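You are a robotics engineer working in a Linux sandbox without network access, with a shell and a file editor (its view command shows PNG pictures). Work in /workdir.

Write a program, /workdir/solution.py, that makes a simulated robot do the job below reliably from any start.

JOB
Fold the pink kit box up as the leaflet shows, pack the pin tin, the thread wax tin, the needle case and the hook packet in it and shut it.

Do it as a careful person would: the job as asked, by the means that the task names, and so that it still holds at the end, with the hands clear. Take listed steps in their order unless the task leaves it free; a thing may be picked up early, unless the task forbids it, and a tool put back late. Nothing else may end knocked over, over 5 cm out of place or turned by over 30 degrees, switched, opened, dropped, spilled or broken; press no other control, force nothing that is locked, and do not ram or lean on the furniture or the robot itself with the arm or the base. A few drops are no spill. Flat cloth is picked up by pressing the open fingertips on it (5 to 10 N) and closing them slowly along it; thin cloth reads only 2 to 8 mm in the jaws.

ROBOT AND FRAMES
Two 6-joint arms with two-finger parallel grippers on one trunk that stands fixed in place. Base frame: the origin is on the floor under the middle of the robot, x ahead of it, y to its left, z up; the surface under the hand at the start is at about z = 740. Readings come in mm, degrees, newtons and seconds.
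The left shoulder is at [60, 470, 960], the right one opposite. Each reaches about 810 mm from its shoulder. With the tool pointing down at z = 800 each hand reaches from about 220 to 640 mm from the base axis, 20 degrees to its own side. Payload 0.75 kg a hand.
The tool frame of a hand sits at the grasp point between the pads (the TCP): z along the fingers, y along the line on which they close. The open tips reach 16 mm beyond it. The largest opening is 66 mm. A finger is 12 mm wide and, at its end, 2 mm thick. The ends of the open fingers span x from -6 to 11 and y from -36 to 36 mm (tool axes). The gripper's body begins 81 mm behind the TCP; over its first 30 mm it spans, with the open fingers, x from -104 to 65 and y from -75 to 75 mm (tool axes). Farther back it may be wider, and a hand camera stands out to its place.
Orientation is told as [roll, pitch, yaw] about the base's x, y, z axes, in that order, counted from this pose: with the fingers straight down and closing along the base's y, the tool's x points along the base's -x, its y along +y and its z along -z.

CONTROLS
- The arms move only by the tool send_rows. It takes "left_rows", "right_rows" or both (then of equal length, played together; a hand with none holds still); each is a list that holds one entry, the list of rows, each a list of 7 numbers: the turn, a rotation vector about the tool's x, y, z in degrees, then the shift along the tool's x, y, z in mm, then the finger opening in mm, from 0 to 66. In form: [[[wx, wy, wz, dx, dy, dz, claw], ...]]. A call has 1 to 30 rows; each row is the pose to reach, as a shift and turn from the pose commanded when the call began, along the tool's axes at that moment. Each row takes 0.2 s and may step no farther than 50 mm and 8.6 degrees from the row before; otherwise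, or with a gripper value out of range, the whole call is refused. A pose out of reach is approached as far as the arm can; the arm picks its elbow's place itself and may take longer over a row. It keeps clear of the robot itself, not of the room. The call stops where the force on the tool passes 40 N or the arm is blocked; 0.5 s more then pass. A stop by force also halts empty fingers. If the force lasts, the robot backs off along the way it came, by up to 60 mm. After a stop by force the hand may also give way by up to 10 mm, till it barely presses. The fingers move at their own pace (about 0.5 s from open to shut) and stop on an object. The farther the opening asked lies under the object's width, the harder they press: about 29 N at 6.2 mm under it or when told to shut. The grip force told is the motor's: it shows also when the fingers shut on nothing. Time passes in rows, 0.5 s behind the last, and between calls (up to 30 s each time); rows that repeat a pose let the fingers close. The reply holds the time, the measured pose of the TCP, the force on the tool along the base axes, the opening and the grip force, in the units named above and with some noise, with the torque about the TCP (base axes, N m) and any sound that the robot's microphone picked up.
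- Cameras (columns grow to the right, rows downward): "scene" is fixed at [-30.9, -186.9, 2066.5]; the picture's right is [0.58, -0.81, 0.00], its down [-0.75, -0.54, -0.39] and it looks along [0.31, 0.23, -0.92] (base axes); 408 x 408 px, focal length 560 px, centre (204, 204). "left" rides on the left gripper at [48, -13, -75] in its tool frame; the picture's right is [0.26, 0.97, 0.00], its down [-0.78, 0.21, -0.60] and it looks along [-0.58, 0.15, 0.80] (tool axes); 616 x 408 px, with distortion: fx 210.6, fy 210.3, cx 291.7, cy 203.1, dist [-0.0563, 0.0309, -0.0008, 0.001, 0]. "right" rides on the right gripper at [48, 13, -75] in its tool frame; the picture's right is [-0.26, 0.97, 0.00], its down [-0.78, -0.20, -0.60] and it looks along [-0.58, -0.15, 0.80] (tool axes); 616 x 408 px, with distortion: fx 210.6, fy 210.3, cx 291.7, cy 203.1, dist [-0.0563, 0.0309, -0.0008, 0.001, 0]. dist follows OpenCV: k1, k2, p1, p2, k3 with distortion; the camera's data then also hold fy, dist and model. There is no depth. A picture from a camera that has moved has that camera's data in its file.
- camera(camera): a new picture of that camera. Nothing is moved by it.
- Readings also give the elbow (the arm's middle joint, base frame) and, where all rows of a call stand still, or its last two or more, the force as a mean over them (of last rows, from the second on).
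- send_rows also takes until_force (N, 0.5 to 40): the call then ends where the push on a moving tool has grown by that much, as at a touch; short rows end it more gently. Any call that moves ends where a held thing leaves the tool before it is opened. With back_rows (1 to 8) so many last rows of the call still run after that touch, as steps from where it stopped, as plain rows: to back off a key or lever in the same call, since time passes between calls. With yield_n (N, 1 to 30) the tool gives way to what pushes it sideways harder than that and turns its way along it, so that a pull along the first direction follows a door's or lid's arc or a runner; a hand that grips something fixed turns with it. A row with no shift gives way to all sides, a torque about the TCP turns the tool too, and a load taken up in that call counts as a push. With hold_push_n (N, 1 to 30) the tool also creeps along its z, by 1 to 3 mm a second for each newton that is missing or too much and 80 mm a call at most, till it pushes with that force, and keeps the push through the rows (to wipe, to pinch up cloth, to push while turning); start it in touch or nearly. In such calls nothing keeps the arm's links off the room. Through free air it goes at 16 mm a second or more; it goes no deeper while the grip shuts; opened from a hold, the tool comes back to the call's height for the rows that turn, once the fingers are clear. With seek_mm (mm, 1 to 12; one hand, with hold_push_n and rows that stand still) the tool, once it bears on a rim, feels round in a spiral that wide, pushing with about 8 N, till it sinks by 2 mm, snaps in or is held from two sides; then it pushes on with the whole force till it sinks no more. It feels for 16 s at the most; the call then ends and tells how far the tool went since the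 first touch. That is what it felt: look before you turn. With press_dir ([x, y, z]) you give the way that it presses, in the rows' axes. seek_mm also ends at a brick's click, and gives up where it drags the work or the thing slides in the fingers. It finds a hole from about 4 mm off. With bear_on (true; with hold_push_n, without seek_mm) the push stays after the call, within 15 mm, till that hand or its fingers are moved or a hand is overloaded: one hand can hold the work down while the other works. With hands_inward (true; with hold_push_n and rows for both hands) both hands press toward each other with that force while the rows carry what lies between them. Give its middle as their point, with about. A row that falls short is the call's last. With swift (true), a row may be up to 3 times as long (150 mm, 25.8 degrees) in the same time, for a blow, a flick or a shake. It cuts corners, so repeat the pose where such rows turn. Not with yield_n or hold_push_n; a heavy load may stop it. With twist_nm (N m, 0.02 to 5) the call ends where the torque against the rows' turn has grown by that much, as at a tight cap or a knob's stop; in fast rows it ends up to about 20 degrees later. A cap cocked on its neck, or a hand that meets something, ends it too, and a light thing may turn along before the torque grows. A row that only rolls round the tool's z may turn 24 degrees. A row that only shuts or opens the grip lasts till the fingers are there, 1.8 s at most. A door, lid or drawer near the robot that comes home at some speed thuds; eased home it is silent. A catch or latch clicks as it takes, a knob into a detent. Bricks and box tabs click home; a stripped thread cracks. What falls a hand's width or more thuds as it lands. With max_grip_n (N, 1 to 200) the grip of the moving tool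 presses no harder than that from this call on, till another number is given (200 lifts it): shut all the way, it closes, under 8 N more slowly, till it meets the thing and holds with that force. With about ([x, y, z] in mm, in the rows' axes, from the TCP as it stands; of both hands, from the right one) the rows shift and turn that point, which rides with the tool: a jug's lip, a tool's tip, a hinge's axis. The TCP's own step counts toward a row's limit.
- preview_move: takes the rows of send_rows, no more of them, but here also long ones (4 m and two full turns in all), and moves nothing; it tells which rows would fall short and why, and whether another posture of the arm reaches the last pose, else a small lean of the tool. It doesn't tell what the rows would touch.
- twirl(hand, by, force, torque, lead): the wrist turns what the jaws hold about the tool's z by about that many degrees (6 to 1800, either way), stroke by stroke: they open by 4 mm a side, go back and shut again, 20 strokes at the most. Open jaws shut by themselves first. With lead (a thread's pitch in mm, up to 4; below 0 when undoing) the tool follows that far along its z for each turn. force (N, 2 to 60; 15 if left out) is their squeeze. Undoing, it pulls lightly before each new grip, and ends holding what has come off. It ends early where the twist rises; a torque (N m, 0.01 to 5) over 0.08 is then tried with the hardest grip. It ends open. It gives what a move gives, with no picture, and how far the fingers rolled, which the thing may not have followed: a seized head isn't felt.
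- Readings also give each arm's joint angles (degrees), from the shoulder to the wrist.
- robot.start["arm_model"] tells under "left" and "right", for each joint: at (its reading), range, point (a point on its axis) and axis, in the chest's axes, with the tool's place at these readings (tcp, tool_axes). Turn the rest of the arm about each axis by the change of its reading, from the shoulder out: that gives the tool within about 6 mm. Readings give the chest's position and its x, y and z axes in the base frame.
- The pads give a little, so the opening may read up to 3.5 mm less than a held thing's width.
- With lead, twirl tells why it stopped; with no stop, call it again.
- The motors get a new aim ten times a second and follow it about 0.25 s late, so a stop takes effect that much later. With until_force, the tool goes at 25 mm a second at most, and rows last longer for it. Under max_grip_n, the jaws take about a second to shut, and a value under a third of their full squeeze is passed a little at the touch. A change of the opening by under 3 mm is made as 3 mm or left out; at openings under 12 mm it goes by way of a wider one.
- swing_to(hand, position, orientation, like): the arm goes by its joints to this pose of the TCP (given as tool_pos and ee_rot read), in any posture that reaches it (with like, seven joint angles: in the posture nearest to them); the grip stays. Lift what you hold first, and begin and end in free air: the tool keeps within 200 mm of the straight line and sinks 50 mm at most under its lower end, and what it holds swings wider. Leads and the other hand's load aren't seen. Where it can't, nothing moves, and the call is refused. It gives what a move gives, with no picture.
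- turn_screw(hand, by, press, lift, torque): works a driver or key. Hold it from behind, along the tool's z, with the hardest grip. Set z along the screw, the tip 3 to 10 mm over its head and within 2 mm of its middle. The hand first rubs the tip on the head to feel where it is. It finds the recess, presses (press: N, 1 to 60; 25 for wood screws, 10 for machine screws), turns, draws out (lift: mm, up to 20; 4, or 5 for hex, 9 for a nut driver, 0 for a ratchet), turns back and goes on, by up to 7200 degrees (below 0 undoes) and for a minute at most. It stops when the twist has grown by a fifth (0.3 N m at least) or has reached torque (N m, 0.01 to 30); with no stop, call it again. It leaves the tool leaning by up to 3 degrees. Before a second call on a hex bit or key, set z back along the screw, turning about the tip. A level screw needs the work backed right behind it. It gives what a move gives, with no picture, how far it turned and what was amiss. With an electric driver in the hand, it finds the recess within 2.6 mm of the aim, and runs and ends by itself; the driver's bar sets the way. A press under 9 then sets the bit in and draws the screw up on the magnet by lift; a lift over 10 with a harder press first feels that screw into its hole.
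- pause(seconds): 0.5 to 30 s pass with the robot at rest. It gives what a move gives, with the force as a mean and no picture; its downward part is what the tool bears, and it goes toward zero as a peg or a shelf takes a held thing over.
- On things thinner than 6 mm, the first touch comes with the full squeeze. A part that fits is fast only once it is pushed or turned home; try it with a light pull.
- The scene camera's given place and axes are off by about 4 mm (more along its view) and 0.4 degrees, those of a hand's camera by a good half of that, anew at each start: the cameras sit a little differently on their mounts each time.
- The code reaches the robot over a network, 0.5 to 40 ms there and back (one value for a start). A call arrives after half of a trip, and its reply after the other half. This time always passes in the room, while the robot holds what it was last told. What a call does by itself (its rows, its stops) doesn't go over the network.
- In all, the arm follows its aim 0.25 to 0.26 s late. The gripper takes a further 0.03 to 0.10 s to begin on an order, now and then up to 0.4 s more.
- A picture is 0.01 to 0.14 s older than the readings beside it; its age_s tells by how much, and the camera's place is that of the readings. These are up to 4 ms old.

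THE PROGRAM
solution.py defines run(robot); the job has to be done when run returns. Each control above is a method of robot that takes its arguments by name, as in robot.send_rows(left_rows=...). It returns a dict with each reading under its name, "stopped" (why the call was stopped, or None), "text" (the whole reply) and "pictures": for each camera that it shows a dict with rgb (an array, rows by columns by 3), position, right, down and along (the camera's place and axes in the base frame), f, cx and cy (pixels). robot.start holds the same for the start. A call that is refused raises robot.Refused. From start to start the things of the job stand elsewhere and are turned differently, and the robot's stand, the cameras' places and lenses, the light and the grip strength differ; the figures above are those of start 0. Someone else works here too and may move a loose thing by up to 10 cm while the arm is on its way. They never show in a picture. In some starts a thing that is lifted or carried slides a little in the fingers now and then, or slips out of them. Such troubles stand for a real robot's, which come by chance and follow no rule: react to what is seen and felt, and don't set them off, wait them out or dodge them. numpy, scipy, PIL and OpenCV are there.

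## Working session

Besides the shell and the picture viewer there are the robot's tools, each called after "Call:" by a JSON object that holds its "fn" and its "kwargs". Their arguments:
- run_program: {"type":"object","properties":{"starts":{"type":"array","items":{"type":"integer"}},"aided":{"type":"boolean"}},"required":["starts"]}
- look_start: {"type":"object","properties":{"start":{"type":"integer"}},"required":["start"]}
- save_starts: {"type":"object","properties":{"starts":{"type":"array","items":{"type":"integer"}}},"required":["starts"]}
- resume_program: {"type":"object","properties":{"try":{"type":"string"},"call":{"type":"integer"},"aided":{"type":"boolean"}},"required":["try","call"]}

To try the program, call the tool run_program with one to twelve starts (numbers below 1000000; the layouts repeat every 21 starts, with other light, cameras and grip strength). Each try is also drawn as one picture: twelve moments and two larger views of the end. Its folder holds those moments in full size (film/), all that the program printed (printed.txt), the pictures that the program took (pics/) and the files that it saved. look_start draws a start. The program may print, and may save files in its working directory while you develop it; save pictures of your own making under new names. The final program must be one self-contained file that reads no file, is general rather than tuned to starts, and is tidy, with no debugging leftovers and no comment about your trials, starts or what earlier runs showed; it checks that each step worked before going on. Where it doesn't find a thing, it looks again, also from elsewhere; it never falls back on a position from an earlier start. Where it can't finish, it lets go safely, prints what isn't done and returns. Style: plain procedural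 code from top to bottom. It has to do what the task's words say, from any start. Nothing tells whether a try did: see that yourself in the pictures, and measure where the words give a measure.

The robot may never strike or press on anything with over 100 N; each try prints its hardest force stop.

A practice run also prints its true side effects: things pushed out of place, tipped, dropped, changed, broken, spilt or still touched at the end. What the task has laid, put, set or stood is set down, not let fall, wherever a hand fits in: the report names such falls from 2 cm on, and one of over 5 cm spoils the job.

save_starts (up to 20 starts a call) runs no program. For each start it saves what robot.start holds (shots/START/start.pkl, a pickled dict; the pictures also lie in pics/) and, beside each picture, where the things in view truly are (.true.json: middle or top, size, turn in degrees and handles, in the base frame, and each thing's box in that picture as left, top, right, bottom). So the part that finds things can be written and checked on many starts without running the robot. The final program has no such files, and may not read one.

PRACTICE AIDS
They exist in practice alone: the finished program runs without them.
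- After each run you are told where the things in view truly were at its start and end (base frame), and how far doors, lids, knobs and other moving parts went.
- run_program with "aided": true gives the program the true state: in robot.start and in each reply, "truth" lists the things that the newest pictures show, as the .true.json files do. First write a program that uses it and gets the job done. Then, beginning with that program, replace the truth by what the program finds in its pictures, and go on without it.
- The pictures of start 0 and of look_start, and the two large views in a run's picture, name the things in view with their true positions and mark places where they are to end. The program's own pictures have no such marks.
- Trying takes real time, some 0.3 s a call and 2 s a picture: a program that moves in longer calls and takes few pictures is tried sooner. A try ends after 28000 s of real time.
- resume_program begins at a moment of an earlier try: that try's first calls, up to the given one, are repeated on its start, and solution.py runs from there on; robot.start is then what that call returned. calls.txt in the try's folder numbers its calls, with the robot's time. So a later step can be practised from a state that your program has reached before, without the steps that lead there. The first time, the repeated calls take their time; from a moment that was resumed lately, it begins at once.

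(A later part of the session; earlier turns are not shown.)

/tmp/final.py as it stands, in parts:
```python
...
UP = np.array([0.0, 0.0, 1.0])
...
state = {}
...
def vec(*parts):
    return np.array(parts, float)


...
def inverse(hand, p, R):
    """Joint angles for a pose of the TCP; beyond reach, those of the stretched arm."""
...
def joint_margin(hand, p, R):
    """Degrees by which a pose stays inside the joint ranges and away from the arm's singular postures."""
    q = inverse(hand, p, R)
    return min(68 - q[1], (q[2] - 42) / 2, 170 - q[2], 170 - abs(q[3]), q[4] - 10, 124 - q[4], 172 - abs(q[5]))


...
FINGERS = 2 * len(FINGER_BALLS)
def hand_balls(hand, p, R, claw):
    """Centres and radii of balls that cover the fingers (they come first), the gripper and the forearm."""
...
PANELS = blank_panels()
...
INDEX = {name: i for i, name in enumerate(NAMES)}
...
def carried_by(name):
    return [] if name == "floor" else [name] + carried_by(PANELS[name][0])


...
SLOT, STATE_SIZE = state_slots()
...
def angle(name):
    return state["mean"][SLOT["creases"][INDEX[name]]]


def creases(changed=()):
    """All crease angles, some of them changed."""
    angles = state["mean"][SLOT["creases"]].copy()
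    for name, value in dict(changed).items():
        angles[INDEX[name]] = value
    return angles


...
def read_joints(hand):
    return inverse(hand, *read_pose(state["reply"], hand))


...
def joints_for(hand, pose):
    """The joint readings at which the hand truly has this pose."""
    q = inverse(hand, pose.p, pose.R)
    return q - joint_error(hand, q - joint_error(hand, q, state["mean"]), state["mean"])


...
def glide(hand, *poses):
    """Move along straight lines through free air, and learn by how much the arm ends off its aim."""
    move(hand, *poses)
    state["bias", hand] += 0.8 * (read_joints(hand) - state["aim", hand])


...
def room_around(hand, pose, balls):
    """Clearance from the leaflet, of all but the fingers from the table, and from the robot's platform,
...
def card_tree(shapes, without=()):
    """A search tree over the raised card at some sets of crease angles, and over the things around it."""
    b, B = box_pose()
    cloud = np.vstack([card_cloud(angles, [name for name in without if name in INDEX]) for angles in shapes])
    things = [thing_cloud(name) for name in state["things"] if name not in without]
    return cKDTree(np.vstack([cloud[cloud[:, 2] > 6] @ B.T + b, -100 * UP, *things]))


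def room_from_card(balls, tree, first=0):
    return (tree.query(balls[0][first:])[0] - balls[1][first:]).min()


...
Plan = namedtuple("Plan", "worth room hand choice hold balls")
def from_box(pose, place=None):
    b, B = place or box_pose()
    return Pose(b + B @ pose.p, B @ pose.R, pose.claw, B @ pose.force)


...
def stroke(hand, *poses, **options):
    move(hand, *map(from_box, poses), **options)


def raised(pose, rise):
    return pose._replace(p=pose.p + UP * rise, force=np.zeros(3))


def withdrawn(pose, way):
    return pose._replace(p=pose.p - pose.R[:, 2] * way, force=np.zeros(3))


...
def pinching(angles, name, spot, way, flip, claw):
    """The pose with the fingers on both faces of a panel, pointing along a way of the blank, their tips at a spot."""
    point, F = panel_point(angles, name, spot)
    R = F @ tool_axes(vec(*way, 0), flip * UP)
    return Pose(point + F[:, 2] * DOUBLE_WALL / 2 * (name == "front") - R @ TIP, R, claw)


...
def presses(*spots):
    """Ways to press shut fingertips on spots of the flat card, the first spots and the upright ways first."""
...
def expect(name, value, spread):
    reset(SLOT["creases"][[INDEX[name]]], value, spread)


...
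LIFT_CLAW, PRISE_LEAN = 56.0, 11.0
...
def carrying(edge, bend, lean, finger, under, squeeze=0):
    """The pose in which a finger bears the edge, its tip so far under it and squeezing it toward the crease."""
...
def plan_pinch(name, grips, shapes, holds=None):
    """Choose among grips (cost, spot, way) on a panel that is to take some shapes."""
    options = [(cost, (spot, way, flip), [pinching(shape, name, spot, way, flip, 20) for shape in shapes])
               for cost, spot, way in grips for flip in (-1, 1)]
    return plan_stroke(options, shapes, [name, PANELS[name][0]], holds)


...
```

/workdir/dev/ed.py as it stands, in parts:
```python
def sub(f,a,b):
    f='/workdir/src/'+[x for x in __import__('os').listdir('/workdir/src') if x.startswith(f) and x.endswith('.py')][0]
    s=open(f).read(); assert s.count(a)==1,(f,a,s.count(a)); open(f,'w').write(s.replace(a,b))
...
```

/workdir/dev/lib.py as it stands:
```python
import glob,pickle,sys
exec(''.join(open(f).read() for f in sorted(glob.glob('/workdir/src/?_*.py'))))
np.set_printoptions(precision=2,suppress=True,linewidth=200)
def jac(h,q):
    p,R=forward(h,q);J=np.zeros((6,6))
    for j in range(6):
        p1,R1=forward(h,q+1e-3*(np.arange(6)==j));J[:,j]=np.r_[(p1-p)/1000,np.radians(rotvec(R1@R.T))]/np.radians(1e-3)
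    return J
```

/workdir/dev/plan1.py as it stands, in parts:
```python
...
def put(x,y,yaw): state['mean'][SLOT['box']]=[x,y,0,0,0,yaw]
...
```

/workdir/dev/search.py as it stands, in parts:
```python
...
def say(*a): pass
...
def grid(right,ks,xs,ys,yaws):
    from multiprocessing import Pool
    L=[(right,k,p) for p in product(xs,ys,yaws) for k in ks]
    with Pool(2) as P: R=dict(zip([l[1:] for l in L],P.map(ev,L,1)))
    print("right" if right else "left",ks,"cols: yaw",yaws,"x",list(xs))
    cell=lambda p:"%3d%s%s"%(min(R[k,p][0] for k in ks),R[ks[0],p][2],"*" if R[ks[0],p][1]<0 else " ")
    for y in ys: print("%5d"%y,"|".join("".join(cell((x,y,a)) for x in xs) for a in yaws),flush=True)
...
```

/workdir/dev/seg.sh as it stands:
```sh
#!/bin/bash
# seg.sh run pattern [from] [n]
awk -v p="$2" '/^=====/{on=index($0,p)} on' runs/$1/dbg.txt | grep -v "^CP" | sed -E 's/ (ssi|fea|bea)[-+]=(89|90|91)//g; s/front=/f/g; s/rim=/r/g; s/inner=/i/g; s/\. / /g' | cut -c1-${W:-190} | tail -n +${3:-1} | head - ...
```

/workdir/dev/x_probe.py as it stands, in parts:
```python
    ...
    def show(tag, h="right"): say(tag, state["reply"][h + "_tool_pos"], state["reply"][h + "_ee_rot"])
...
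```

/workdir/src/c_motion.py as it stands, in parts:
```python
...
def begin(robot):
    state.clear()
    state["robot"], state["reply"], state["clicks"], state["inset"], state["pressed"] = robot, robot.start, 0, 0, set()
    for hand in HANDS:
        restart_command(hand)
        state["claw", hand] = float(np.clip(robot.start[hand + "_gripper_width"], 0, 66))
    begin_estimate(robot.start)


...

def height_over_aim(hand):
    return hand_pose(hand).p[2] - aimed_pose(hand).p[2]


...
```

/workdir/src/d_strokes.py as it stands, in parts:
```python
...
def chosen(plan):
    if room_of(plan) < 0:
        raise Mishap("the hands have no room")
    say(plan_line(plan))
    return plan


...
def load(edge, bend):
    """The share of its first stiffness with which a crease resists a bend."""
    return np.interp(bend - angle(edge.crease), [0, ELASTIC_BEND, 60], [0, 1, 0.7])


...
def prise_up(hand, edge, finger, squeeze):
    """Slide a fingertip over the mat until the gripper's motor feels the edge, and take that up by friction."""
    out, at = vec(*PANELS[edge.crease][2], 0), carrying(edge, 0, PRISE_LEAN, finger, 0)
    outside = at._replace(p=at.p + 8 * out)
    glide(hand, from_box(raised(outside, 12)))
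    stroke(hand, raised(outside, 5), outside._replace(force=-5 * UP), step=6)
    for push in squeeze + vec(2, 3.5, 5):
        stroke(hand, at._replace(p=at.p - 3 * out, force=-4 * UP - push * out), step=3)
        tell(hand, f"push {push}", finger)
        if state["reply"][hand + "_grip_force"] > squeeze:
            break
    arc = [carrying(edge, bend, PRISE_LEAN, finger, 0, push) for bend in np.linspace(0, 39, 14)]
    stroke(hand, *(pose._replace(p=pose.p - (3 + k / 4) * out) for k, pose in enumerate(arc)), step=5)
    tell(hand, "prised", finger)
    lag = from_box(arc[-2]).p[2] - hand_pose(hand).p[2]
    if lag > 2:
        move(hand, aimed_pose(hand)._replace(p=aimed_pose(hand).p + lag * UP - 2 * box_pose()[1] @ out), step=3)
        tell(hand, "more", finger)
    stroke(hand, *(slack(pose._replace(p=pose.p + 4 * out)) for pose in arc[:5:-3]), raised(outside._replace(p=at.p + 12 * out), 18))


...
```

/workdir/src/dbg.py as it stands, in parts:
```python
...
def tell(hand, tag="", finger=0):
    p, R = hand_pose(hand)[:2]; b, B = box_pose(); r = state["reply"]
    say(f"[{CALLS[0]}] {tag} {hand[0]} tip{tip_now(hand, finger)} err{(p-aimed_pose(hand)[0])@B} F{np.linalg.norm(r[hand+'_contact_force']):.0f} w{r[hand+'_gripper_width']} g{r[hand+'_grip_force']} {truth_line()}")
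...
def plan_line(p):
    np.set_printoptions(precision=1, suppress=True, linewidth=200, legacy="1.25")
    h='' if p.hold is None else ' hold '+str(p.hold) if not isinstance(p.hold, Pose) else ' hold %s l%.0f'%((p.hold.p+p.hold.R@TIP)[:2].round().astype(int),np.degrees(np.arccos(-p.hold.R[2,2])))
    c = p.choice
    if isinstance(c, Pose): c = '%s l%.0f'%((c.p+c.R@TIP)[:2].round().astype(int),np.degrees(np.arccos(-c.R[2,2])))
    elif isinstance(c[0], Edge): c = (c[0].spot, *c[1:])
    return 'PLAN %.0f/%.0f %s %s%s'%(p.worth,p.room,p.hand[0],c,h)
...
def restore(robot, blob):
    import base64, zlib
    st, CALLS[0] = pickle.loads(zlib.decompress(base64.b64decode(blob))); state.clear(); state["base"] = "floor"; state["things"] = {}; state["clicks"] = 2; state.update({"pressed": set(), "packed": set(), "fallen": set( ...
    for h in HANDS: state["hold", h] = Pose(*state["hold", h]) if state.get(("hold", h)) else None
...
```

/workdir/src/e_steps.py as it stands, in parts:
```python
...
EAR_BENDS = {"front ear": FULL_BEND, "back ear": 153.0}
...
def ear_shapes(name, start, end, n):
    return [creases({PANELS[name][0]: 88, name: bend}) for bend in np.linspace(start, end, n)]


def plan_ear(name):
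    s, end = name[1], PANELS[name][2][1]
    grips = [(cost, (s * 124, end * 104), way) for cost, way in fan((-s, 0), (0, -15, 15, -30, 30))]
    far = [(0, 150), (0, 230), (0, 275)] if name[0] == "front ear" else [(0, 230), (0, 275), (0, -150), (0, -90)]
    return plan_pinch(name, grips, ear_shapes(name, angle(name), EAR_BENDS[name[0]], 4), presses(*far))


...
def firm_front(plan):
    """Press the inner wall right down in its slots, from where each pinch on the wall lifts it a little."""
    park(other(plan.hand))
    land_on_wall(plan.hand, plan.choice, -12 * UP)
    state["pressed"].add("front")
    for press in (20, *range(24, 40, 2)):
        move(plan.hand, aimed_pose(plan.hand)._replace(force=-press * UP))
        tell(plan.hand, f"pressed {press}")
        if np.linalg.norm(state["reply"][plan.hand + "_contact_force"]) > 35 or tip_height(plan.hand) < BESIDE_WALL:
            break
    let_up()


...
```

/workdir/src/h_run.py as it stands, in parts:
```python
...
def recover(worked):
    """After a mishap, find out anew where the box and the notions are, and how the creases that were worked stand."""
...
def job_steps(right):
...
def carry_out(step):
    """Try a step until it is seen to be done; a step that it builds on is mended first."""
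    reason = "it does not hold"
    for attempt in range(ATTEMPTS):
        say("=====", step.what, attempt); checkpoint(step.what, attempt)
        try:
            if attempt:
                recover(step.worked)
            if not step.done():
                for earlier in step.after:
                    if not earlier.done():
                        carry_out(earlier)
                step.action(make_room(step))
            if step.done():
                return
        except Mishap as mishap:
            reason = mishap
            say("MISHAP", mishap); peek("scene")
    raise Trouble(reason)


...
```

```bash
cd /workdir && sed -n 1,62p src/d_strokes.py; sed -n 135,200p src/a_head.py; cat dev/search.py | head -20; python3 - <<'E'
import pickle
s=pickle.load(open('/workdir/shots/0/start.pkl','rb'))
for j in s['arm_model']['left']['joints'] if 'joints' in s['arm_model']['left'] else s['arm_model']['left']: print(j)
E
```

```text
# ---------------------------------------------------------------- strokes
# A stroke's poses are made in the box frame, so that they follow each new look at the box.

ELASTIC_BEND = 16.0
FULL_BEND = 142.0
KEPT_SHARE = 0.58
CREASE_MOMENT = 1.2
DOUBLE_WALL, BESIDE_WALL = 6.7, 44.0
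FREE = cKDTree([-1000 * UP])
Plan = namedtuple("Plan", "worth room hand choice hold balls")


def from_box(pose, place=None):
    b, B = place or box_pose()
    return Pose(b + B @ pose.p, B @ pose.R, pose.claw, B @ pose.force)


def to_box(pose):
    b, B = box_pose()
    return Pose((pose.p - b) @ B, B.T @ pose.R, pose.claw, pose.force @ B)


def stroke(hand, *poses, **options):
    move(hand, *map(from_box, poses), **options)


def raised(pose, rise):
    return pose._replace(p=pose.p + UP * rise, force=np.zeros(3))


def withdrawn(pose, way):
    return pose._replace(p=pose.p - pose.R[:, 2] * way, force=np.zeros(3))


def tip_at(point, R, finger, claw, force=np.zeros(3)):
    """The pose with a fingertip over a point and its lowest corner at that point's height."""
    p = point - R @ fingertip(finger, claw)
    p[2] = point[2] - (finger_edges(finger, claw) @ R[2]).min()
    return Pose(p, R, claw, force)


def pinching(angles, name, spot, way, flip, claw):
    """The pose with the fingers on both faces of a panel, pointing along a way of the blank, their tips at a spot."""
    point, F = panel_point(angles, name, spot)
    R = F @ tool_axes(vec(*way, 0), flip * UP)
    return Pose(point + F[:, 2] * DOUBLE_WALL / 2 * (name == "front") - R @ TIP, R, claw)


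def rate(hand, options, obstacles, count):
    """The best of some options (cost, choice, poses) for one hand; each pose has its trees for body and fingers."""
    plans = []
    for cost, choice, poses in options:
        poses = [from_box(pose) for pose in poses]
        room, filled = min(25, 2 * min(joint_margin(hand, pose.p, pose.R) for pose in poses) + 6), []
        if room > -10 and len(poses) > 1 and abs(np.diff([inverse(hand, pose.p, pose.R) for pose in poses], axis=0)).max() > 130:
            continue
        for pose, (body, fingers) in zip(poses, obstacles):
            if room > -10:
                filled.append(hand_balls(hand, *pose[:3]))
                room = min(room, room_around(hand, pose, filled[-1]) + 5, room_from_card(filled[-1], body, FINGERS) + 5,
def hand_balls(hand, p, R, claw):
    """Centres and radii of balls that cover the fingers (they come first), the gripper and the forearm."""
    finger = FINGER_BALLS + [0, claw / 2, 0, 0]
    balls = np.vstack([finger, finger * [1, -1, 1, 1], BODY_BALLS])
    q = inverse(hand, p, R)
    forearm = rot_z(-SIDE[hand] * q[0]) @ rot_y(q[1] + q[2])[:, 2]
    return (np.vstack([balls[:, :3] @ R.T + p, p - WRIST * R[:, 2] - np.outer([50, 100, 150, 200], forearm)]),
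            np.r_[balls[:, 3], 32, 32, 35, 35])


def gap_between(a, b):
    return (cdist(a[0], b[0]) - a[1][:, None] - b[1]).min()


# ---------------------------------------------------------------- the blank

CARD = 2.8


def both_halves(half):
    return half + [(-x, y) for x, y in half[::-1]]


def blank_panels():
    """Each panel's parent, a point of its crease, its direction from the crease and its outline, lying flat.

    The box frame has its origin under the middle of the floor and its y toward the lid."""
    panels = {
        "floor": (None, None, None, both_halves([(96.4, -71.6), (96.4, 71.6)])),
        "front": ("floor", (0, -71.6), (0, -1), both_halves([(96.4, -119.7), (96.4, -71.6)])),
        "rim": ("front", (0, -119.7), (0, -1), both_halves([(94.2, -126.4), (94.6, -119.7)])),
        "inner": ("rim", (0, -126.4), (0, -1), both_halves(
            [(36, -170.9), (37.7, -173.7), (69.8, -173.7), (71.5, -170.9), (91.4, -170.9), (94.2, -126.4)])),
        "back": ("floor", (0, 71.6), (0, 1), both_halves([(96.4, 71.6), (96.4, 119.7)])),
        "lid": ("back", (0, 119.7), (0, 1), both_halves([(92, 119.7), (92, 252.7)])),
        "flap": ("lid", (0, 252.7), (0, 1), both_halves([(87.8, 252.7), (76.3, 292.2)]))}
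    pairs = {
        "side": ("floor", (96.4, 0), (1, 0), [(96.4, -68.3), (144.4, -68.3), (144.4, 68.3), (96.4, 68.3)]),
        "front ear": ("side", (0, -68.3), (0, -1),
                      [(99.7, -126.6), (133, -126.6), (142.9, -106.7), (142.9, -68.3), (99.7, -68.3)]),
        "back ear": ("side", (0, 68.3), (0, 1),
                     [(99.7, 68.3), (142.9, 68.3), (142.9, 103.3), (133, 122.6), (99.7, 122.6)]),
        "wing": ("lid", (92, 0), (1, 0),
                 [(92, 124.3), (102, 127.5), (109.5, 132.7), (116, 140), (132.2, 171), (132.2, 229.6), (92, 245.8)])}
    for s in (-1, 1):
        for name, (parent, crease, way, outline) in pairs.items():
            panels[name, s] = ((parent, s) if parent in pairs else parent, (s * crease[0], crease[1]),
                               (s * way[0], way[1]), [(s * x, y) for x, y in outline][::s])
    return panels


PANELS = blank_panels()
NAMES = list(PANELS)
INDEX = {name: i for i, name in enumerate(NAMES)}


def blank_samples():
    """A map of the flat blank (half millimetres), and points with tangents along every outline and slot."""
    layout = np.full((1000, 640), -1, np.int16)
    slots = [[(s * x, y) for x, y in [(35.2, -67), (35.2, -62.8), (71.5, -62.8), (71.5, -67)]][::s] for s in (-1, 1)]
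    rows = []
    for i, outline in [(i, PANELS[name][3]) for i, name in enumerate(NAMES)] + [(-1, slot) for slot in slots]:
        outline = np.array(outline, float)
        cv2.fillPoly(layout, [np.round((outline + [160, 190]) * 32).astype(np.int32)], i, shift=4)
        for a, b in zip(outline, np.roll(outline, -1, 0)):
            n = max(1, int(np.linalg.norm(b - a) / 2))
exec(open('/workdir/dev/plan1.py').read())
def say(*a): pass
TRUTH={}
def board(y=283,yaw=12):
    state["things"]={BOARD:(vec(455,y,740),yaw)}
    for n,(d,a) in {"pin tin":((68,40),0),"thread wax tin":((70,-40),0),"needle case":((-5,0),90),"hook packet":((-78,0),90)}.items():
        state["things"][n]=(vec(455,y,748)+rot_z(yaw)@vec(*d,0),yaw+a)
board()
def shape_before(right,k,lifted=(43,5,22)):
    n=1 if right else -1; d={}
    seq=[{("side",n):82},{("side",-n):82},{("front ear",-n):82},{("front ear",n):82},{("back ear",n):82},{("back ear",-n):82},
      dict(zip(("front","rim","inner"),lifted)),{"front":37,"rim":8,"inner":52},{**ROLLED,"rim":85,"inner":95},{},{"back":41},{"flap":70},{("wing",-1):96},{("wing",1):96}]
    for e in seq[:k]: d.update(e)
    setc(d); state["base"]="back" if 11<=k<=14 else "floor"; state["clicks"]=2*(k>8)
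OPT={}
def ev(a):
    right,k,pl=a; put(*pl); shape_before(right,k,**OPT); pl=vec(*pl)
    gap=clear_of_things(pl)[1]-pl[1]; rc=room_for_card(pl)
    if rc<2: return -9,gap,'x'
    p=job_steps(right)[k].plan()
at
range
point
axis
slides
tcp
tool_axes
```

```bash
cd /workdir && cat dev/plan1.py | head -20; cat > /tmp/t.py <<'E'
import pickle,glob,numpy as np
s=pickle.load(open('/workdir/shots/0/start.pkl','rb')); print(s['arm_model']['left']['range'])
exec(''.join(open(f).read() for f in sorted(glob.glob('/workdir/src/?_*.py'))))
np.set_printoptions(precision=1,suppress=True)
st,n=pickle.load(open('/workdir/runs/079_start46/cp_03_1.pkl','rb')); state.update(st)
print(state['reply']['left_joint angles'], read_joints('left'), state['mean'][SLOT['left','offset']] if ('left','offset') in SLOT else list(SLOT))
g=((124,-104),vec(-1,0),-1); name=("front ear",1)
a=pinching(creases(),name,*g,36)
for w in (55,40,20,0):
    p=from_box(withdrawn(a,w)); print(w, inverse('left',p.p,p.R), joints_for('left',p), joint_margin('left',p.p,p.R))
E
python3 /tmp/t.py
```

```text
exec(open('/workdir/dev/lib.py').read())
import time
class Rb: pass
r=Rb(); r.start=pickle.load(open('/workdir/shots/9/start.pkl','rb')); begin(r)
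def put(x,y,yaw): state['mean'][SLOT['box']]=[x,y,0,0,0,yaw]
def setc(d): state['mean'][SLOT['creases']]=0; state['mean'][SLOT['creases']]=creases(d)
def show(p):
    if p is None: return '-'
    h='' if p.hold is None else ' hold '+str(p.hold) if not isinstance(p.hold, Pose) else ' hold %s l%.0f'%((p.hold.p+p.hold.R@TIP)[:2].round().astype(int),np.degrees(np.arccos(-p.hold.R[2,2])))
    return '%.0f/%.0f %s %s%s'%(p.worth,p.room,p.hand[0],p.choice,h)
def extent():
    b,B=box_pose(); c=card_cloud(creases())@B.T+b; return c.min(0)[:2].round().astype(int),c.max(0)[:2].round().astype(int)
[[-175.0, 175.0], [-104.0, 70.0], [0.0, 0.0], [2.0, 178.0], [-175.0, 175.0], [-105.0, 126.0], [-175.0, 175.0]]
[72.1, 24.1, 0.0, 101.9, -13.3, 51.1, 175.3] [ 72.1  24.1 101.8 -13.3  51.2 175.3] [-0.8  0.3 -0.5  2.   1.6 -0.5]
55 [ 72.1  23.7 102.1 -12.7  52.9 176.8] [ 72.9  23.4 102.6 -14.7  51.3 177.3] -4.758688461779258
40 [ 71.7  25.5 102.6 -13.1  50.7 177. ] [ 72.5  25.1 103.1 -15.1  49.1 177.6] -5.03529595107716
20 [ 71.2  27.9 103.1 -13.7  47.8 177.4] [ 72.   27.6 103.5 -15.7  46.2 178. ] -5.442202104492736
0 [ 70.8  30.5 103.2 -14.3  45.  177.9] [ 71.6  30.2 103.7 -16.3  43.4 178.4] -5.894661970138259
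```

```bash
cd /workdir && for s in 45 48 49 50 51 52 53 55 56 57; do echo "## $s"; W=170 dev/seg.sh 079_start$s "press the inner wall home" 1 80 | grep -E "=====|bears|pressed|MISHAP" | sed -E 's/.*(bears|pressed [0-9]+) .* (F[0-9]+) .* (r[0-9]+) .*/\1 \2 \3/; s/pressed //; s/=====.*home/#/; s/MISHAP.*/STOP/' | tr '\n' '|'; echo; done; W=200 dev/seg.sh 079_start55 "lid's left wing" 1 50 | grep -v "^thing"
```

```text
## 45
# 0|bears F22 r82|20 F28 r84|24 F28 r85|26 F30 r88|28 F32 r89|30 F33 r90|32 F39 r90|STOP|# 1|# 0|bears F24 r84|20 F27 r86|24 F32 r90|26 F36 r90|
## 48
# 0|bears F18 r78|20 F27 r80|24 F33 r83|26 F31 r85|28 F32 r86|30 F32 r88|STOP|# 1|# 0|bears F23 r85|20 F26 r85|24 F27 r87|26 F31 r88|28 F30 r91|30 F37 r92|
## 49
# 0|bears F22 r79|20 F27 r80|24 F28 r80|26 F31 r82|28 F31 r83|30 F33 r84|32 F32 r86|34 F36 r91|# 0|bears F21 r85|20 F29 r89|24 F35 r89|26 F36 r89|
## 50
# 0|bears F21 r80|20 F26 r81|24 F30 r82|26 F31 r84|28 F32 r88|30 F36 r90|# 0|bears F16 r83|20 F23 r83|24 F29 r84|26 F28 r85|28 F32 r90|30 F34 r90|32 F37 r90|
## 51
# 0|bears F17 r92|20 F27 r92|24 F30 r92|26 F27 r92|28 F36 r93|# 0|bears F18 r86|20 F27 r89|24 F26 r90|26 F33 r90|28 F31 r90|30 F35 r90|
## 52
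# 0|bears F21 r82|20 F25 r82|24 F29 r84|26 F31 r87|28 F31 r89|30 F35 r89|32 F39 r89|# 0|bears F22 r84|20 F28 r86|24 F30 r88|26 F30 r88|28 F37 r88|
## 53
# 0|bears F18 r81|20 F24 r81|24 F28 r81|26 F29 r82|28 F30 r83|30 F33 r85|32 F32 r88|34 F36 r93|# 0|bears F20 r87|20 F25 r89|24 F32 r90|26 F34 r90|STOP|# 1|
## 55
# 0|bears F24 r79|20 F27 r86|24 F31 r87|26 F35 r88|# 0|bears F23 r82|20 F27 r86|24 F29 r88|26 F33 r89|STOP|# 1|
## 56
# 0|bears F24 r80|20 F28 r82|24 F29 r84|26 F33 r88|28 F36 r89|# 0|bears F21 r82|20 F32 r89|24 F32 r89|26 F34 r89|28 F38 r89|
## 57
# 0|bears F19 r92|20 F28 r92|24 F33 r92|26 F38 r92|# 0|bears F16 r85|20 F23 r85|24 F26 r86|26 F29 r88|28 F30 r90|30 F33 r92|STOP|# 1|
===== fold the lid's left wing in 0
PLAN 24/25 l (('side', -1), ((-112, 0), array([1 , 0.3]), -1))
[363] look left 0.90/249 EST [364.4 -91.4 -36.6] lid=1 TRUE (368,-81,49,-37,t42) wwi-=1
[369] look left 0.96/288 EST [300.1 -20.5 -90.8] TRUE (311,-24,48,-91,t41) wwi-=1
PLAN 22/25 l ((-132.2, 180), 25, 1) hold [40 180] l25
[372] look right 1.00/24 EST [300.5 -20.3 -90.7] TRUE (311,-24,48,-91,t41) wwi-=1
[376] look left 0.89/375 EST [301 -20.4 -90.8] TRUE (311,-24,48,-91,t41) wwi-=1
[379] push 8.0 l tip[-132.1 176.7 0.3] err[-2.6 -2.7 0.2] F34 w56.5 g5.5 (311,-24,48,-91,t41) wwi-=1
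[380] push 9.5 l tip[-132 176.7 0.3] err[-2.2 -2.6 0.2] F38 w57.1 g7.7 (311,-24,48,-91,t41) wwi-=1
[381] stopped in row 1 (left hand): the force on the tool passed its limit at 40 N (the readings are from after the stop); the commanded pose is now the measured one
MISHAP stopped in row 1 (left hand): the force on the tool passed its limit at 40 N (the readings are from after the stop); the commanded pose is now the measured one
===== fold the lid's left wing in 1
find_box scene True back [(216, 0.38), (497, 0.99)] 418 [299 -22.3 -91.5] wwi-=3 TRUE (310,-25,48,-92,t41)
PLAN 21/24 l ((-132.2, 180), 25, 1) hold [40 180] l25
[394] look right 1.00/10 EST [299.4 -21.8 -91.2] wwi-=3 TRUE (310,-25,48,-92,t41) wwi-=1
[398] look left 0.88/362 EST [300.7 -22 -91.4] lid=-1 wwi-=2 TRUE (310,-25,48,-92,t41) wwi-=1
[401] push 8.0 l tip[-131.8 178.9 0.3] err[-2.4 -0.4 1.1] F36 w56.7 g6.4 (310,-25,48,-92,t41) wwi-=1
[402] stopped in row 15 (left hand): the force on the tool passed its limit at 40 N (the readings are from after the stop); the commanded pose is now the measured one
MISHAP stopped in row 15 (left hand): the force on the tool passed its limit at 40 N (the readings are from after the stop); the commanded pose is now the measured one
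===== fold the lid's left wing in 2
find_box scene True back [(192, 0.4), (468, 0.99)] 419 [300.9 -21.2 -92.] lid=-1 wwi-=5 TRUE (311,-24,48,-92,t41)
PLAN 20/23 l ((-132.2, 180), 25, 1) hold [40 180] l25
[415] look right 0.98/9 EST [301.3 -21.1 -91.7] lid=-1 wwi-=5 TRUE (311,-24,48,-92,t41) wwi-=5
[419] look left 0.91/350 EST [302.2 -20.6 -91.8] lid=-1 wwi-=5 TRUE (312,-23,48,-92,t41) wwi-=5
[422] push 8.0 l tip[-131.7 179 -0.] err[-2.3 -0.4 0.8] F33 w56.7 g6.9 (312,-23,48,-92,t41) wwi-=5
[423] prised l tip[-126 179.6 17.7] err[-7.5 0.2 -7.3] F37 w57.1 g8.1 (313,-23,48,-92,t41) wwi-=32
[424] more l tip[-123.9 179.5 21.3] err[-7.6 0.1 -9.3] F14 w56.7 g6.2 (313,-23,48,-92,t41) wwi-=38
[426] look left 0.92/256 EST [303.2 -20.1 -91.9] wwi-=16 TRUE (313,-23,48,-92,t41) wwi-=16
[427] bent l tip[-56.8 179.6 9.5] err[1.8 -0.8 -1.2] F22 w14.3 g0.1 (313,-23,48,-92,t41) wwi-=167
[429] held l tip[-56.5 179.8 8.3] err[2.2 -0.6 -2.3] F16 w14.5 g0.3 (313,-23,48,-92,t41) wwi-=169
[431] look left 0.97/405 EST [302.9 -19.6 -92.] wwi-=98 TRUE (313,-23,48,-92,t41) wwi-=99
DONE fold the lid's left wing in EST [302.9 -19.6 -92.] f89 r85 i95 back=41 flap=74 ssi-=93 bea-=88 wwi-=98 bea+=87 TRUE (313,-23,48,-92,t41) r81 back=41 flap=73 ssi-=92 bea-=88 wwi-=99 bea+=87
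```

```bash
cd /workdir && for d in runs/076_start* runs/079_start*; do echo -n "$(basename $d | cut -c10-): "; awk '/^=====/{s=$0; sub(/===== (fold the |raise the )?/,"",s); gsub(/lid.s |up|in | wall/,"",s); gsub(/left /,"l",s); gsub(/right /,"r",s); new=1} /\] (push|prised|more) /{if(new){printf " |%s",substr(s,1,5); new=0}; match($0,/ F[0-9]+/); f=substr($0,RSTART+2,RLENGTH-2); match($0,/ g[0-9]+/); g=substr($0,RSTART+2,RLENGTH-2); printf " %s%s/%s", ($2=="push"?"":substr($2,1,1)), f, g}' $d/dbg.txt; echo; done
```

```text
12:  |lside 26/5 19/7 p21/9 m14/4 |rside 29/6 p27/5 |front 24/5 19/8 p18/4 |flap  19/5 22/6 15/6 p19/7 |lwing 21/6 p32/7 m8/2 |rwing 33/5 25/7 p19/6 m7/0
19:  |lside 27/6 p18/6 m8/0 |rside 26/4 28/5 22/7 p30/6 |front 28/5 21/8 p20/4 |flap  19/5 19/6 17/6 p22/6 |lwing 21/6 p34/7 m11/4 |rwing 32/5 24/7 p31/7 m13/4
20:  |lside 25/4 24/5 17/7 p20/8 m8/0 |rside 26/4 33/6 p16/0 m12/0 |front 25/5 22/7 p18/4 |flap  18/6 18/6 21/6 p20/6 |lwing 33/6 p32/6 m14/5 |rwing 32/5 37/6 p32/7 m6/0
22:  |lside 24/5 21/6 p19/7 m6/0 |rside 26/4 29/6 p25/5 |front 27/6 20/7 p14/3 |flap  19/4 26/5 17/7 p19/7 |lwing 35/6 22/7 p40/7 m19/7 |rwing 33/6 28/7 p30/7 m10/3
23:  |rside 32/5 29/7 p29/7 m7/0 |lside 20/4 13/7 p25/5 |front 26/4 27/6 p30/9 m8/2 |flap  23/6 16/7 20/8 p21/9 m6/0 15/6 20/7 19/7 p8/2 |lwing 27/3 36/7 p36/7 m6/0 |rwing 31/5 17/7 p28/7 m10/3
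26:  |lside 27/6 p21/8 m8/0 |rside 27/6 p25/5 |front 29/6 p19/5 |flap  15/6 16/6 20/7 p15/0 m4/0 21/5 18/6 19/8 p20/3 m14/3 |lwing 34/6 p35/8 m18/6 |rwing 32/6 p32/7 m11/3
42:  |lside 26/5 21/8 p21/7 m7/0 |rside 29/5 22/7 p24/5 |front 9/0 4/0 9/0 p11/0 |front 10/0 5/0 5/0 p8/0 |front 9/0 6/0 7/0 p6/0 |front 9/0 3/0 6/0 p6/0
45:  |lside 29/7 p20/7 m13/4 |rside 30/6 22/8 p26/5 |front 27/6 p18/6 |flap  23/4 14/6 17/8 p18/8 |lwing 32/5 37/7 p33/7 m14/4 |rwing 36/6 p24/7 m15/6
46:  |rside 30/5 22/6 p29/7 m7/0 34/6 22/7 p27/7 m12/2 |lside 29/5 18/8 p26/5
48:  |rside 27/6 p22/7 m7/0 29/6 29/8 p21/6 m9/1 |lside 33/6 p29/5 |front 24/5 20/8 p25/7 m8/1 |flap  12/5 15/6 16/7 p19/8 m5/0 14/5 17/6 17/7 p9/2 m10/2 |lwing 31/5 30/7 p15/0 m17/0 33/6 21/7 p30/7 m8/2 |rwing 30/7 p33/7 m13/4
49:  |lside 27/4 21/6 p18/7 m11/4 |rside 28/5 17/7 p25/5 |front 30/8 p17/4 |flap  16/4 13/6 22/6 p27/8 m17/6 |lwing 34/5 35/8 p25/6 m7/0 |rwing 32/6 p33/7 m7/0
50:  |lside 27/6 p17/7 m12/4 |rside 22/4 30/7 p23/5 |front 24/5 20/8 p16/5 |flap  16/5 19/5 20/7 p18/7 |lwing 33/6 p35/7 m9/5 |rwing 29/6 p31/8 m10/3
51:  |lside 27/6 27/6 p19/8 m11/4 |rside 20/5 13/8 p25/5 |front 24/5 21/8 p15/3 |flap  20/5 16/6 19/8 p18/7 |lwing 18/6 p34/8 m10/3 |rwing 26/4 14/6 p25/6 m8/0
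52:  |lside 26/5 21/7 p19/7 m20/7 |rside 24/5 12/7 p22/5 |front 26/6 p13/4 |flap  15/5 16/6 17/8 p22/7 |lwing 32/5 22/7 p33/7 m11/4 |rwing 29/5 18/7 p30/7 m9/2
53:  |lside 25/5 24/8 p19/7 m12/4 |rside 26/5 28/7 p25/5 |front 25/6 21/8 p13/3 |flap  18/4 23/5 21/7 p16/0 m7/0 14/6 16/7 18/8 p16/3 m8/3 |lwing 33/6 p35/7 m16/6 |rwing 26/5 17/7 p30/7 m9/3
55:  |lside 31/6 p20/8 m12/4 |rside 27/4 19/7 p27/6 |front 24/6 23/6 p7/0 24/5 19/7 p18/4 |flap  23/5 17/6 18/8 p21/0 m9/0 24/5 20/7 22/8 p8/0 m7/0 18/6 23/8 20/8 p27/8 m14/2 |lwing 34/5 38/7 |lwing 36/6 |lwing 33/6 p37/8 m14/6 |rwing 30/6 p29/7 m9/2
56:  |rside 31/5 26/6 p27/7 m7/0 |lside 28/5 15/8 p27/5 |front 21/5 29/7 p16/1 m9/1 |flap  15/6 17/7 p19/8 22/6 16/7 17/7 p8/3 |lwing 24/6 p37/8 m5/0 35/5 33/7 p32/7 m11/1 |rwing 33/7 p30/7 m8/3
57:  |lside 30/7 p21/8 m14/4 |rside 28/4 24/5 20/6 p26/6 |front 29/6 p19/5 |flap  17/4 21/6 20/6 p18/7 |lwing 28/5 22/6 33/7 p36/8 m17/7 33/6 22/7 p29/7 m8/2 |rwing 29/5 22/7 p28/7 m9/3
```

```bash
cd /workdir && grep -n -A6 "^def carried_by" src/*.py | cut -d- -f3- | head -10; cat dev/ed.py; python3 - <<'E'
exec(open('/workdir/dev/ed.py').read())
sub('d','''    out, at = vec(*PANELS[edge.crease][2], 0), carrying(edge, 0, PRISE_LEAN, finger, 0)
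    outside = at._replace(p=at.p + 8 * out)
    glide(hand, from_box(raised(outside, 12)))
    stroke(hand, raised(outside, 5), outside._replace(force=-5 * UP), step=6)
    for push in squeeze + vec(2, 3.5, 5):
        stroke(hand, at._replace(p=at.p - 3 * out, force=-4 * UP - push * out), step=3)
        tell(hand, f"push {push}", finger)
        if state["reply"][hand + "_grip_force"] > squeeze:
            break
    arc = [carrying(edge, bend, PRISE_LEAN, finger, 0, push) for bend in np.linspace(0, 39, 14)]
    stroke(hand, *(pose._replace(p=pose.p - (3 + k / 4) * out) for k, pose in enumerate(arc)), step=5)
''','''    for name in carried_by(edge.panel):
        if abs(angle(name)) < 12:
            expect(name, 0, 1)
    out, at = vec(*PANELS[edge.crease][2], 0), carrying(edge, 0, PRISE_LEAN, finger, 0)
    outside = at._replace(p=at.p + 8 * out)
    glide(hand, from_box(raised(outside, 12)))
    stroke(hand, raised(outside, 5), outside._replace(force=-5 * UP), step=6)
    stroke(hand, outside._replace(force=-1.5 * UP), at._replace(force=-1.5 * UP - 2 * out), step=3)
    tell(hand, "push 0", finger)
    for push in squeeze + vec(2, 3.5, 5):
        stroke(hand, at._replace(p=at.p - 3 * out, force=-3 * UP - push * out), step=3)
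        tell(hand, f"push {push}", finger)
        if state["reply"][hand + "_grip_force"] > squeeze or force_felt(hand) > 33:
            break
    depth = 3 - max(0, force_felt(hand) - 31) / 3
    arc = [carrying(edge, bend, PRISE_LEAN, finger, 0, push) for bend in np.linspace(0, 39, 14)]
    stroke(hand, *(pose._replace(p=pose.p - (depth + k / 4) * out) for k, pose in enumerate(arc)), step=5)
''')
sub('c','''def height_over_aim(hand):''','''def force_felt(hand):
    return np.linalg.norm(state["reply"][hand + "_contact_force"])


def height_over_aim(hand):''')
sub('e','''np.linalg.norm(state["reply"][plan.hand + "_contact_force"]) > 35''','''force_felt(plan.hand) > 31.5''')
sub('e','''plan_pinch(name, grips, ear_shapes(name, angle(name), EAR_BENDS[name[0]], 4), presses(*far))''','''plan_pinch(name, grips, [creases()] + ear_shapes(name, angle(name), EAR_BENDS[name[0]], 4), presses(*far))''')
E
grep -n "contact_force" src/*.py | cut -c1-150; sed -n 20,60p dev/search.py
```

```text
src/a_head.py:206:def carried_by(name):
    return [] if name == "floor" else [name] + carried_by(PANELS[name][0])


LAYOUT, EDGE_PANEL, EDGE_POINT, EDGE_TANGENT = blank_samples()
MOVED_BY = np.array([[crease in carried_by(name) for crease in NAMES] for name in NAMES], int)

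def sub(f,a,b):
    f='/workdir/src/'+[x for x in __import__('os').listdir('/workdir/src') if x.startswith(f) and x.endswith('.py')][0]
    s=open(f).read(); assert s.count(a)==1,(f,a,s.count(a)); open(f,'w').write(s.replace(a,b))
def redef(f,name,new):
    """replace a top-level def"""
    import re
    f='/workdir/src/'+[x for x in __import__('os').listdir('/workdir/src') if x.startswith(f) and x.endswith('.py')][0]
    s=open(f).read(); a=s.index('def %s('%name) if s.startswith('def %s('%name) else s.index('\ndef %s('%name)+1
    m=re.search(r'\n\n\n(?=\S)',s[a:]); b=a+m.start() if m else len(s.rstrip('\n'))
    open(f,'w').write(s[:a]+new.strip('\n')+s[b:] if new.strip() else s[:a]+s[b:].lstrip('\n'))
src/dbg.py:43:    say(f"[{CALLS[0]}] {tag} {hand[0]} tip{tip_now(hand, finger)} err{(p-aimed_pose(hand)[0])@B} F{np.linalg.norm(r[hand+'_contact_force
src/e_steps.py:364:        if np.linalg.norm(state["reply"][plan.hand + "_contact_force"]) > 35 or tip_height(plan.hand) < BESIDE_WALL:
    p=job_steps(right)[k].plan()
    return (-9,gap,'-') if p is None else (max(-9,round(p.room if not OPT.get('w') else p.worth)),gap,p.hand[0])
def grid(right,ks,xs,ys,yaws):
    from multiprocessing import Pool
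    L=[(right,k,p) for p in product(xs,ys,yaws) for k in ks]
    with Pool(2) as P: R=dict(zip([l[1:] for l in L],P.map(ev,L,1)))
    print("right" if right else "left",ks,"cols: yaw",yaws,"x",list(xs))
    cell=lambda p:"%3d%s%s"%(min(R[k,p][0] for k in ks),R[ks[0],p][2],"*" if R[ks[0],p][1]<0 else " ")
    for y in ys: print("%5d"%y,"|".join("".join(cell((x,y,a)) for x in xs) for a in yaws),flush=True)
def usual():
    from multiprocessing import Pool
    L=[(r,k,job_steps(r)[k].place or job_steps(r)[k-1].place) for r in (False,True) for k in range(21)]
    with Pool(2) as P: R=P.map(ev,L,1)
    for r in (0,1): print(" ".join(f"{k}:{R[21*r+k][0]}{R[21*r+k][2]}{'*'*int(R[21*r+k][1]<0)}" for k in range(21)))
np.set_printoptions(legacy="1.25")Traceback (most recent call last):
  File "<stdin>", line 2, in <module>
  File "<string>", line 3, in sub
AssertionError: ('/workdir/src/dbg.py', '    out, at = vec(*PANELS[edge.crease][2], 0), carrying(edge, 0, PRISE_LEAN, finger, 0)\n    outside = at._replace(p=at.p + 8 * out)\n    glide(hand, from_box(raised(outside, 12)))\n    stroke(hand, raised(outside, 5), outside._replace(force=-5 * UP), step=6)\n    for push in squeeze + vec(2, 3.5, 5):\n        stroke(hand, at._replace(p=at.p - 3 * out, force=-4 * UP - push * out), step=3)\n        tell(hand, f"push {push}", finger)\n        if state["reply"][hand + "_grip_force"] > squeeze:\n            break\n    arc = [carrying(edge, bend, PRISE_LEAN, finger, 0, push) for bend in np.linspace(0, 39, 14)]\n    stroke(hand, *(pose._replace(p=pose.p - (3 + k / 4) * out) for k, pose in enumerate(arc)), step=5)\n', 0)
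```

```bash
cd /workdir && python3 - <<'E'
exec(open('/workdir/dev/ed.py').read())
sub('d_','''    out, at = vec(*PANELS[edge.crease][2], 0), carrying(edge, 0, PRISE_LEAN, finger, 0)
    outside = at._replace(p=at.p + 8 * out)
    glide(hand, from_box(raised(outside, 12)))
    stroke(hand, raised(outside, 5), outside._replace(force=-5 * UP), step=6)
    for push in squeeze + vec(2, 3.5, 5):
        stroke(hand, at._replace(p=at.p - 3 * out, force=-4 * UP - push * out), step=3)
        tell(hand, f"push {push}", finger)
        if state["reply"][hand + "_grip_force"] > squeeze:
            break
    arc = [carrying(edge, bend, PRISE_LEAN, finger, 0, push) for bend in np.linspace(0, 39, 14)]
    stroke(hand, *(pose._replace(p=pose.p - (3 + k / 4) * out) for k, pose in enumerate(arc)), step=5)
''','''    for name in carried_by(edge.panel):
        if abs(angle(name)) < 12:
            expect(name, 0, 1)
    out, at = vec(*PANELS[edge.crease][2], 0), carrying(edge, 0, PRISE_LEAN, finger, 0)
    outside = at._replace(p=at.p + 8 * out)
    glide(hand, from_box(raised(outside, 12)))
    stroke(hand, raised(outside, 5), outside._replace(force=-5 * UP), step=6)
    stroke(hand, outside._replace(force=-1.5 * UP), at._replace(force=-1.5 * UP - 2 * out), step=3)
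    tell(hand, "push 0", finger)
    for push in squeeze + vec(2, 3.5, 5):
        stroke(hand, at._replace(p=at.p - 3 * out, force=-3 * UP - push * out), step=3)
        tell(hand, f"push {push}", finger)
        if state["reply"][hand + "_grip_force"] > squeeze or force_felt(hand) > 33:
            break
    depth = 3 - max(0, force_felt(hand) - 31) / 3
    arc = [carrying(edge, bend, PRISE_LEAN, finger, 0, push) for bend in np.linspace(0, 39, 14)]
    stroke(hand, *(pose._replace(p=pose.p - (depth + k / 4) * out) for k, pose in enumerate(arc)), step=5)
''')
sub('c_','''def height_over_aim(hand):''','''def force_felt(hand):
    return np.linalg.norm(state["reply"][hand + "_contact_force"])


def height_over_aim(hand):''')
sub('e_','''np.linalg.norm(state["reply"][plan.hand + "_contact_force"]) > 35''','''force_felt(plan.hand) > 31.5''')
sub('e_','''plan_pinch(name, grips, ear_shapes(name, angle(name), EAR_BENDS[name[0]], 4), presses(*far))''','''plan_pinch(name, grips, [creases()] + ear_shapes(name, angle(name), EAR_BENDS[name[0]], 4), presses(*far))''')
# choices that keep failing
sub('d_','''        if room > -10:
            plans.append(Plan(room - cost, room, hand, choice, None, tuple(map(np.concatenate, zip(*filled)))))''','''        if room > -10:
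            cost += 10 * max(0, state["failed"].count(repr((hand, choice))) - 1) if state["failed"] else 0
            plans.append(Plan(room - cost, room, hand, choice, None, tuple(map(np.concatenate, zip(*filled)))))''')
sub('d_','''    """The best of some options (cost, choice, poses) for one hand; each pose has its trees for body and fingers."""''',
'''    """The best of some options (cost, choice, poses) for one hand; each pose has its trees for body and fingers.

    A choice that has failed more than once in this step costs more."""''')
sub('d_','''    say(plan_line(plan))
    return plan''','''    say(plan_line(plan))
    state["chosen"] = repr((plan.hand, plan.choice))
    return plan''')
sub('h_','''    reason = "it does not hold"
''','''    reason, state["failed"] = "it does not hold", []
''')
sub('h_','''            if attempt:
                recover(step.worked)''','''            if attempt:
                state["failed"].append(state["chosen"])
                recover(step.worked)''')
sub('c_','''    state["robot"], state["reply"], state["clicks"], state["inset"], state["pressed"] = robot, robot.start, 0, 0, set()
''','''    state.update(robot=robot, reply=robot.start, clicks=0, inset=0, pressed=set(), chosen=None, failed=[])
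''')
sub('dbg','''state.update({"pressed": set(),''','''state.update({"failed": [], "chosen": None, "pressed": set(),''')
E
cat > /tmp/s.py <<'E'
exec(open('/workdir/dev/search.py').read())
import sys
_sb=shape_before
for sd in (78,84):
    def shape_before(right,k):
        _sb(right,k)
        for s in (-1,1): state['mean'][SLOT['creases'][INDEX['side',s]]]=sd
    print(sd)
    grid(True,[2,3,4,5],(337,352,367),(-30,-15,0),(179,186,193))
    grid(False,[2,3,4,5],(350,365,380),(-215,-200,-185),(-4,3,10))
E
OMP_NUM_THREADS=1 timeout 570 python3 /tmp/s.py
```

```text
78
right [2, 3, 4, 5] cols: yaw (179, 186, 193) x [337, 352, 367]
  -30  -3l  -5l  -9- | -9l   1l  -1l | -9l  -7l  -1l 
  -15  -3l   1l  -6l | -9l   1l  -2l | -9l  -7l  -9l 
    0  -3l*  1l*  1l*| -9l*  0l* -9l*| -9l* -9l* -9l*
left [2, 3, 4, 5] cols: yaw (-4, 3, 10) x [350, 365, 380]
 -215   1r   1r   2r |  1r   1r   3r | -9x   1r   1r 
 -200   1r   1r   2r |  1r   1r   3r | -9x   1r   1r 
 -185   1r   1r   2r |  1r   1r   3r | -9x   1r   1r 
84
right [2, 3, 4, 5] cols: yaw (179, 186, 193) x [337, 352, 367]
  -30   5l  -3l  -9- |  0l   6l  -1l | -5l   4l   6l 
  -15   8l   7l  -1l |  0l  10l   5l | -5l   4l  -4l 
    0   8l* 10l*  5l*|  0l*  5l* -4l*| -5l* -5l* -9l*
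left [2, 3, 4, 5] cols: yaw (-4, 3, 10) x [350, 365, 380]
 -215  10r  10r  16r | 10r  10r  17r | -9x  10r  11r 
 -200  10r  10r  16r | 10r  10r  17r | -9x  10r  11r 
 -185  10r  10r  13r | 10r  10r  13r | -9x  10r  11r 
```

```bash
cd /workdir && cat > /tmp/s.py <<'E'
exec(open('/workdir/dev/search.py').read())
for right,pl in ((False,(365,-200,3)),(True,(352,-15,186))):
  for k in (2,3,4,5):
    for sd in (79,82):
        put(*pl); shape_before(right,k)
        for s in (-1,1): state['mean'][SLOT['creases'][INDEX['side',s]]]=sd
        st=job_steps(right)[k]; p=st.plan(); name=st.worked[0]
        out=[]
        for shape in [creases()]+ear_shapes(name,0,EAR_BENDS[name[0]],4):
            pose=from_box(pinching(shape,name,*p.choice,20)); b=hand_balls(p.hand,*pose[:3])
            out.append("%.0f,%.0f,%.0f,%.0f"%(2*joint_margin(p.hand,pose.p,pose.R)+6, room_around(p.hand,pose,b)+5, room_from_card(b,card_tree([shape]),FINGERS)+5, 2*room_from_card(b,card_tree([shape],[name,PANELS[name][0]]))+12))
        print(right,k,sd,show(p)[:60],out)
E
OMP_NUM_THREADS=1 timeout 570 python3 /tmp/s.py
```

```text
False 2 79 24/25 r ((124, -104), array([-1.,  0.]), 1) hold [  0 150] l ['48,98,64,210', '59,110,64,210', '64,111,64,252', '64,113,64,192', '58,111,63,166']
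False 2 82 24/25 r ((124, -104), array([-1.,  0.]), 1) hold [  0 150] l ['52,102,64,210', '59,110,64,210', '64,111,64,252', '64,113,64,192', '58,111,63,166']
False 3 79 3/4 r ((-124, -104), array([1., 0.]), 1) hold [  0 150] l15 ['24,4,63,252', '42,24,63,212', '48,59,62,181', '53,64,63,177', '55,44,63,161']
False 3 82 9/10 r ((-124, -104), array([1., 0.]), 1) hold [  0 150] l15 ['29,10,63,239', '42,24,63,212', '48,59,62,179', '53,64,63,178', '55,44,63,161']
False 4 79 3/3 r ((-124, 104), array([1., 0.]), -1) hold [  0 230] l0 ['66,3,63,270', '68,18,63,270', '66,50,62,250', '72,57,63,183', '65,34,63,156']
False 4 82 6/6 r ((-124, 104), array([1., 0.]), -1) hold [  0 230] l0 ['69,7,63,270', '68,18,63,270', '66,50,62,250', '72,57,63,183', '65,34,63,156']
False 5 79 21/24 r ((124, 104), array([-0.97,  0.26]), -1) hold [  0 23 ['25,91,51,126', '37,100,51,126', '30,97,56,205', '24,91,56,185', '24,98,56,188']
False 5 82 21/24 r ((124, 104), array([-0.97,  0.26]), -1) hold [  0 23 ['30,96,51,126', '37,100,51,126', '30,97,56,205', '24,91,56,185', '24,98,56,188']
True 2 79 14/14 l ((-124, -104), array([1., 0.]), -1) hold [  0 150] l ['19,98,64,201', '30,110,64,198', '33,111,64,198', '27,113,64,192', '14,111,63,166']
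True 2 82 14/14 l ((-124, -104), array([1., 0.]), -1) hold [  0 150] l ['23,102,64,201', '30,110,64,198', '33,111,64,198', '27,113,64,192', '14,111,63,166']
True 3 79 3/3 l ((124, -104), array([-1.,  0.]), 1) hold [  0 150] l0 ['67,3,64,210', '64,15,64,210', '59,28,64,185', '51,34,64,180', '32,30,63,166']
True 3 82 7/7 l ((124, -104), array([-1.,  0.]), 1) hold [  0 150] l0 ['66,7,64,210', '64,15,64,210', '59,28,64,182', '51,34,64,181', '32,30,63,166']
True 4 79 1/3 r ((124, 104), array([-1.,  0.]), 1) hold [   0 -150] l0 ['28,3,63,270', '59,19,63,270', '67,53,62,250', '59,54,63,183', '56,27,63,157']
True 4 82 6/8 r ((124, 104), array([-1.,  0.]), 1) hold [   0 -150] l0 ['40,8,63,270', '59,19,63,270', '67,53,62,250', '59,54,63,183', '56,27,63,157']
True 5 79 8/10 r ((-124, 104), array([1., 0.]), 1) hold [   0 -150] l0 ['10,98,64,209', '26,110,64,209', '31,111,64,191', '26,112,63,184', '12,110,63,162']
True 5 82 10/12 r ((-124, 104), array([1., 0.]), 1) hold [   0 -150] l ['16,102,64,209', '26,110,64,209', '31,111,64,188', '26,112,63,184', '12,110,63,162']
```

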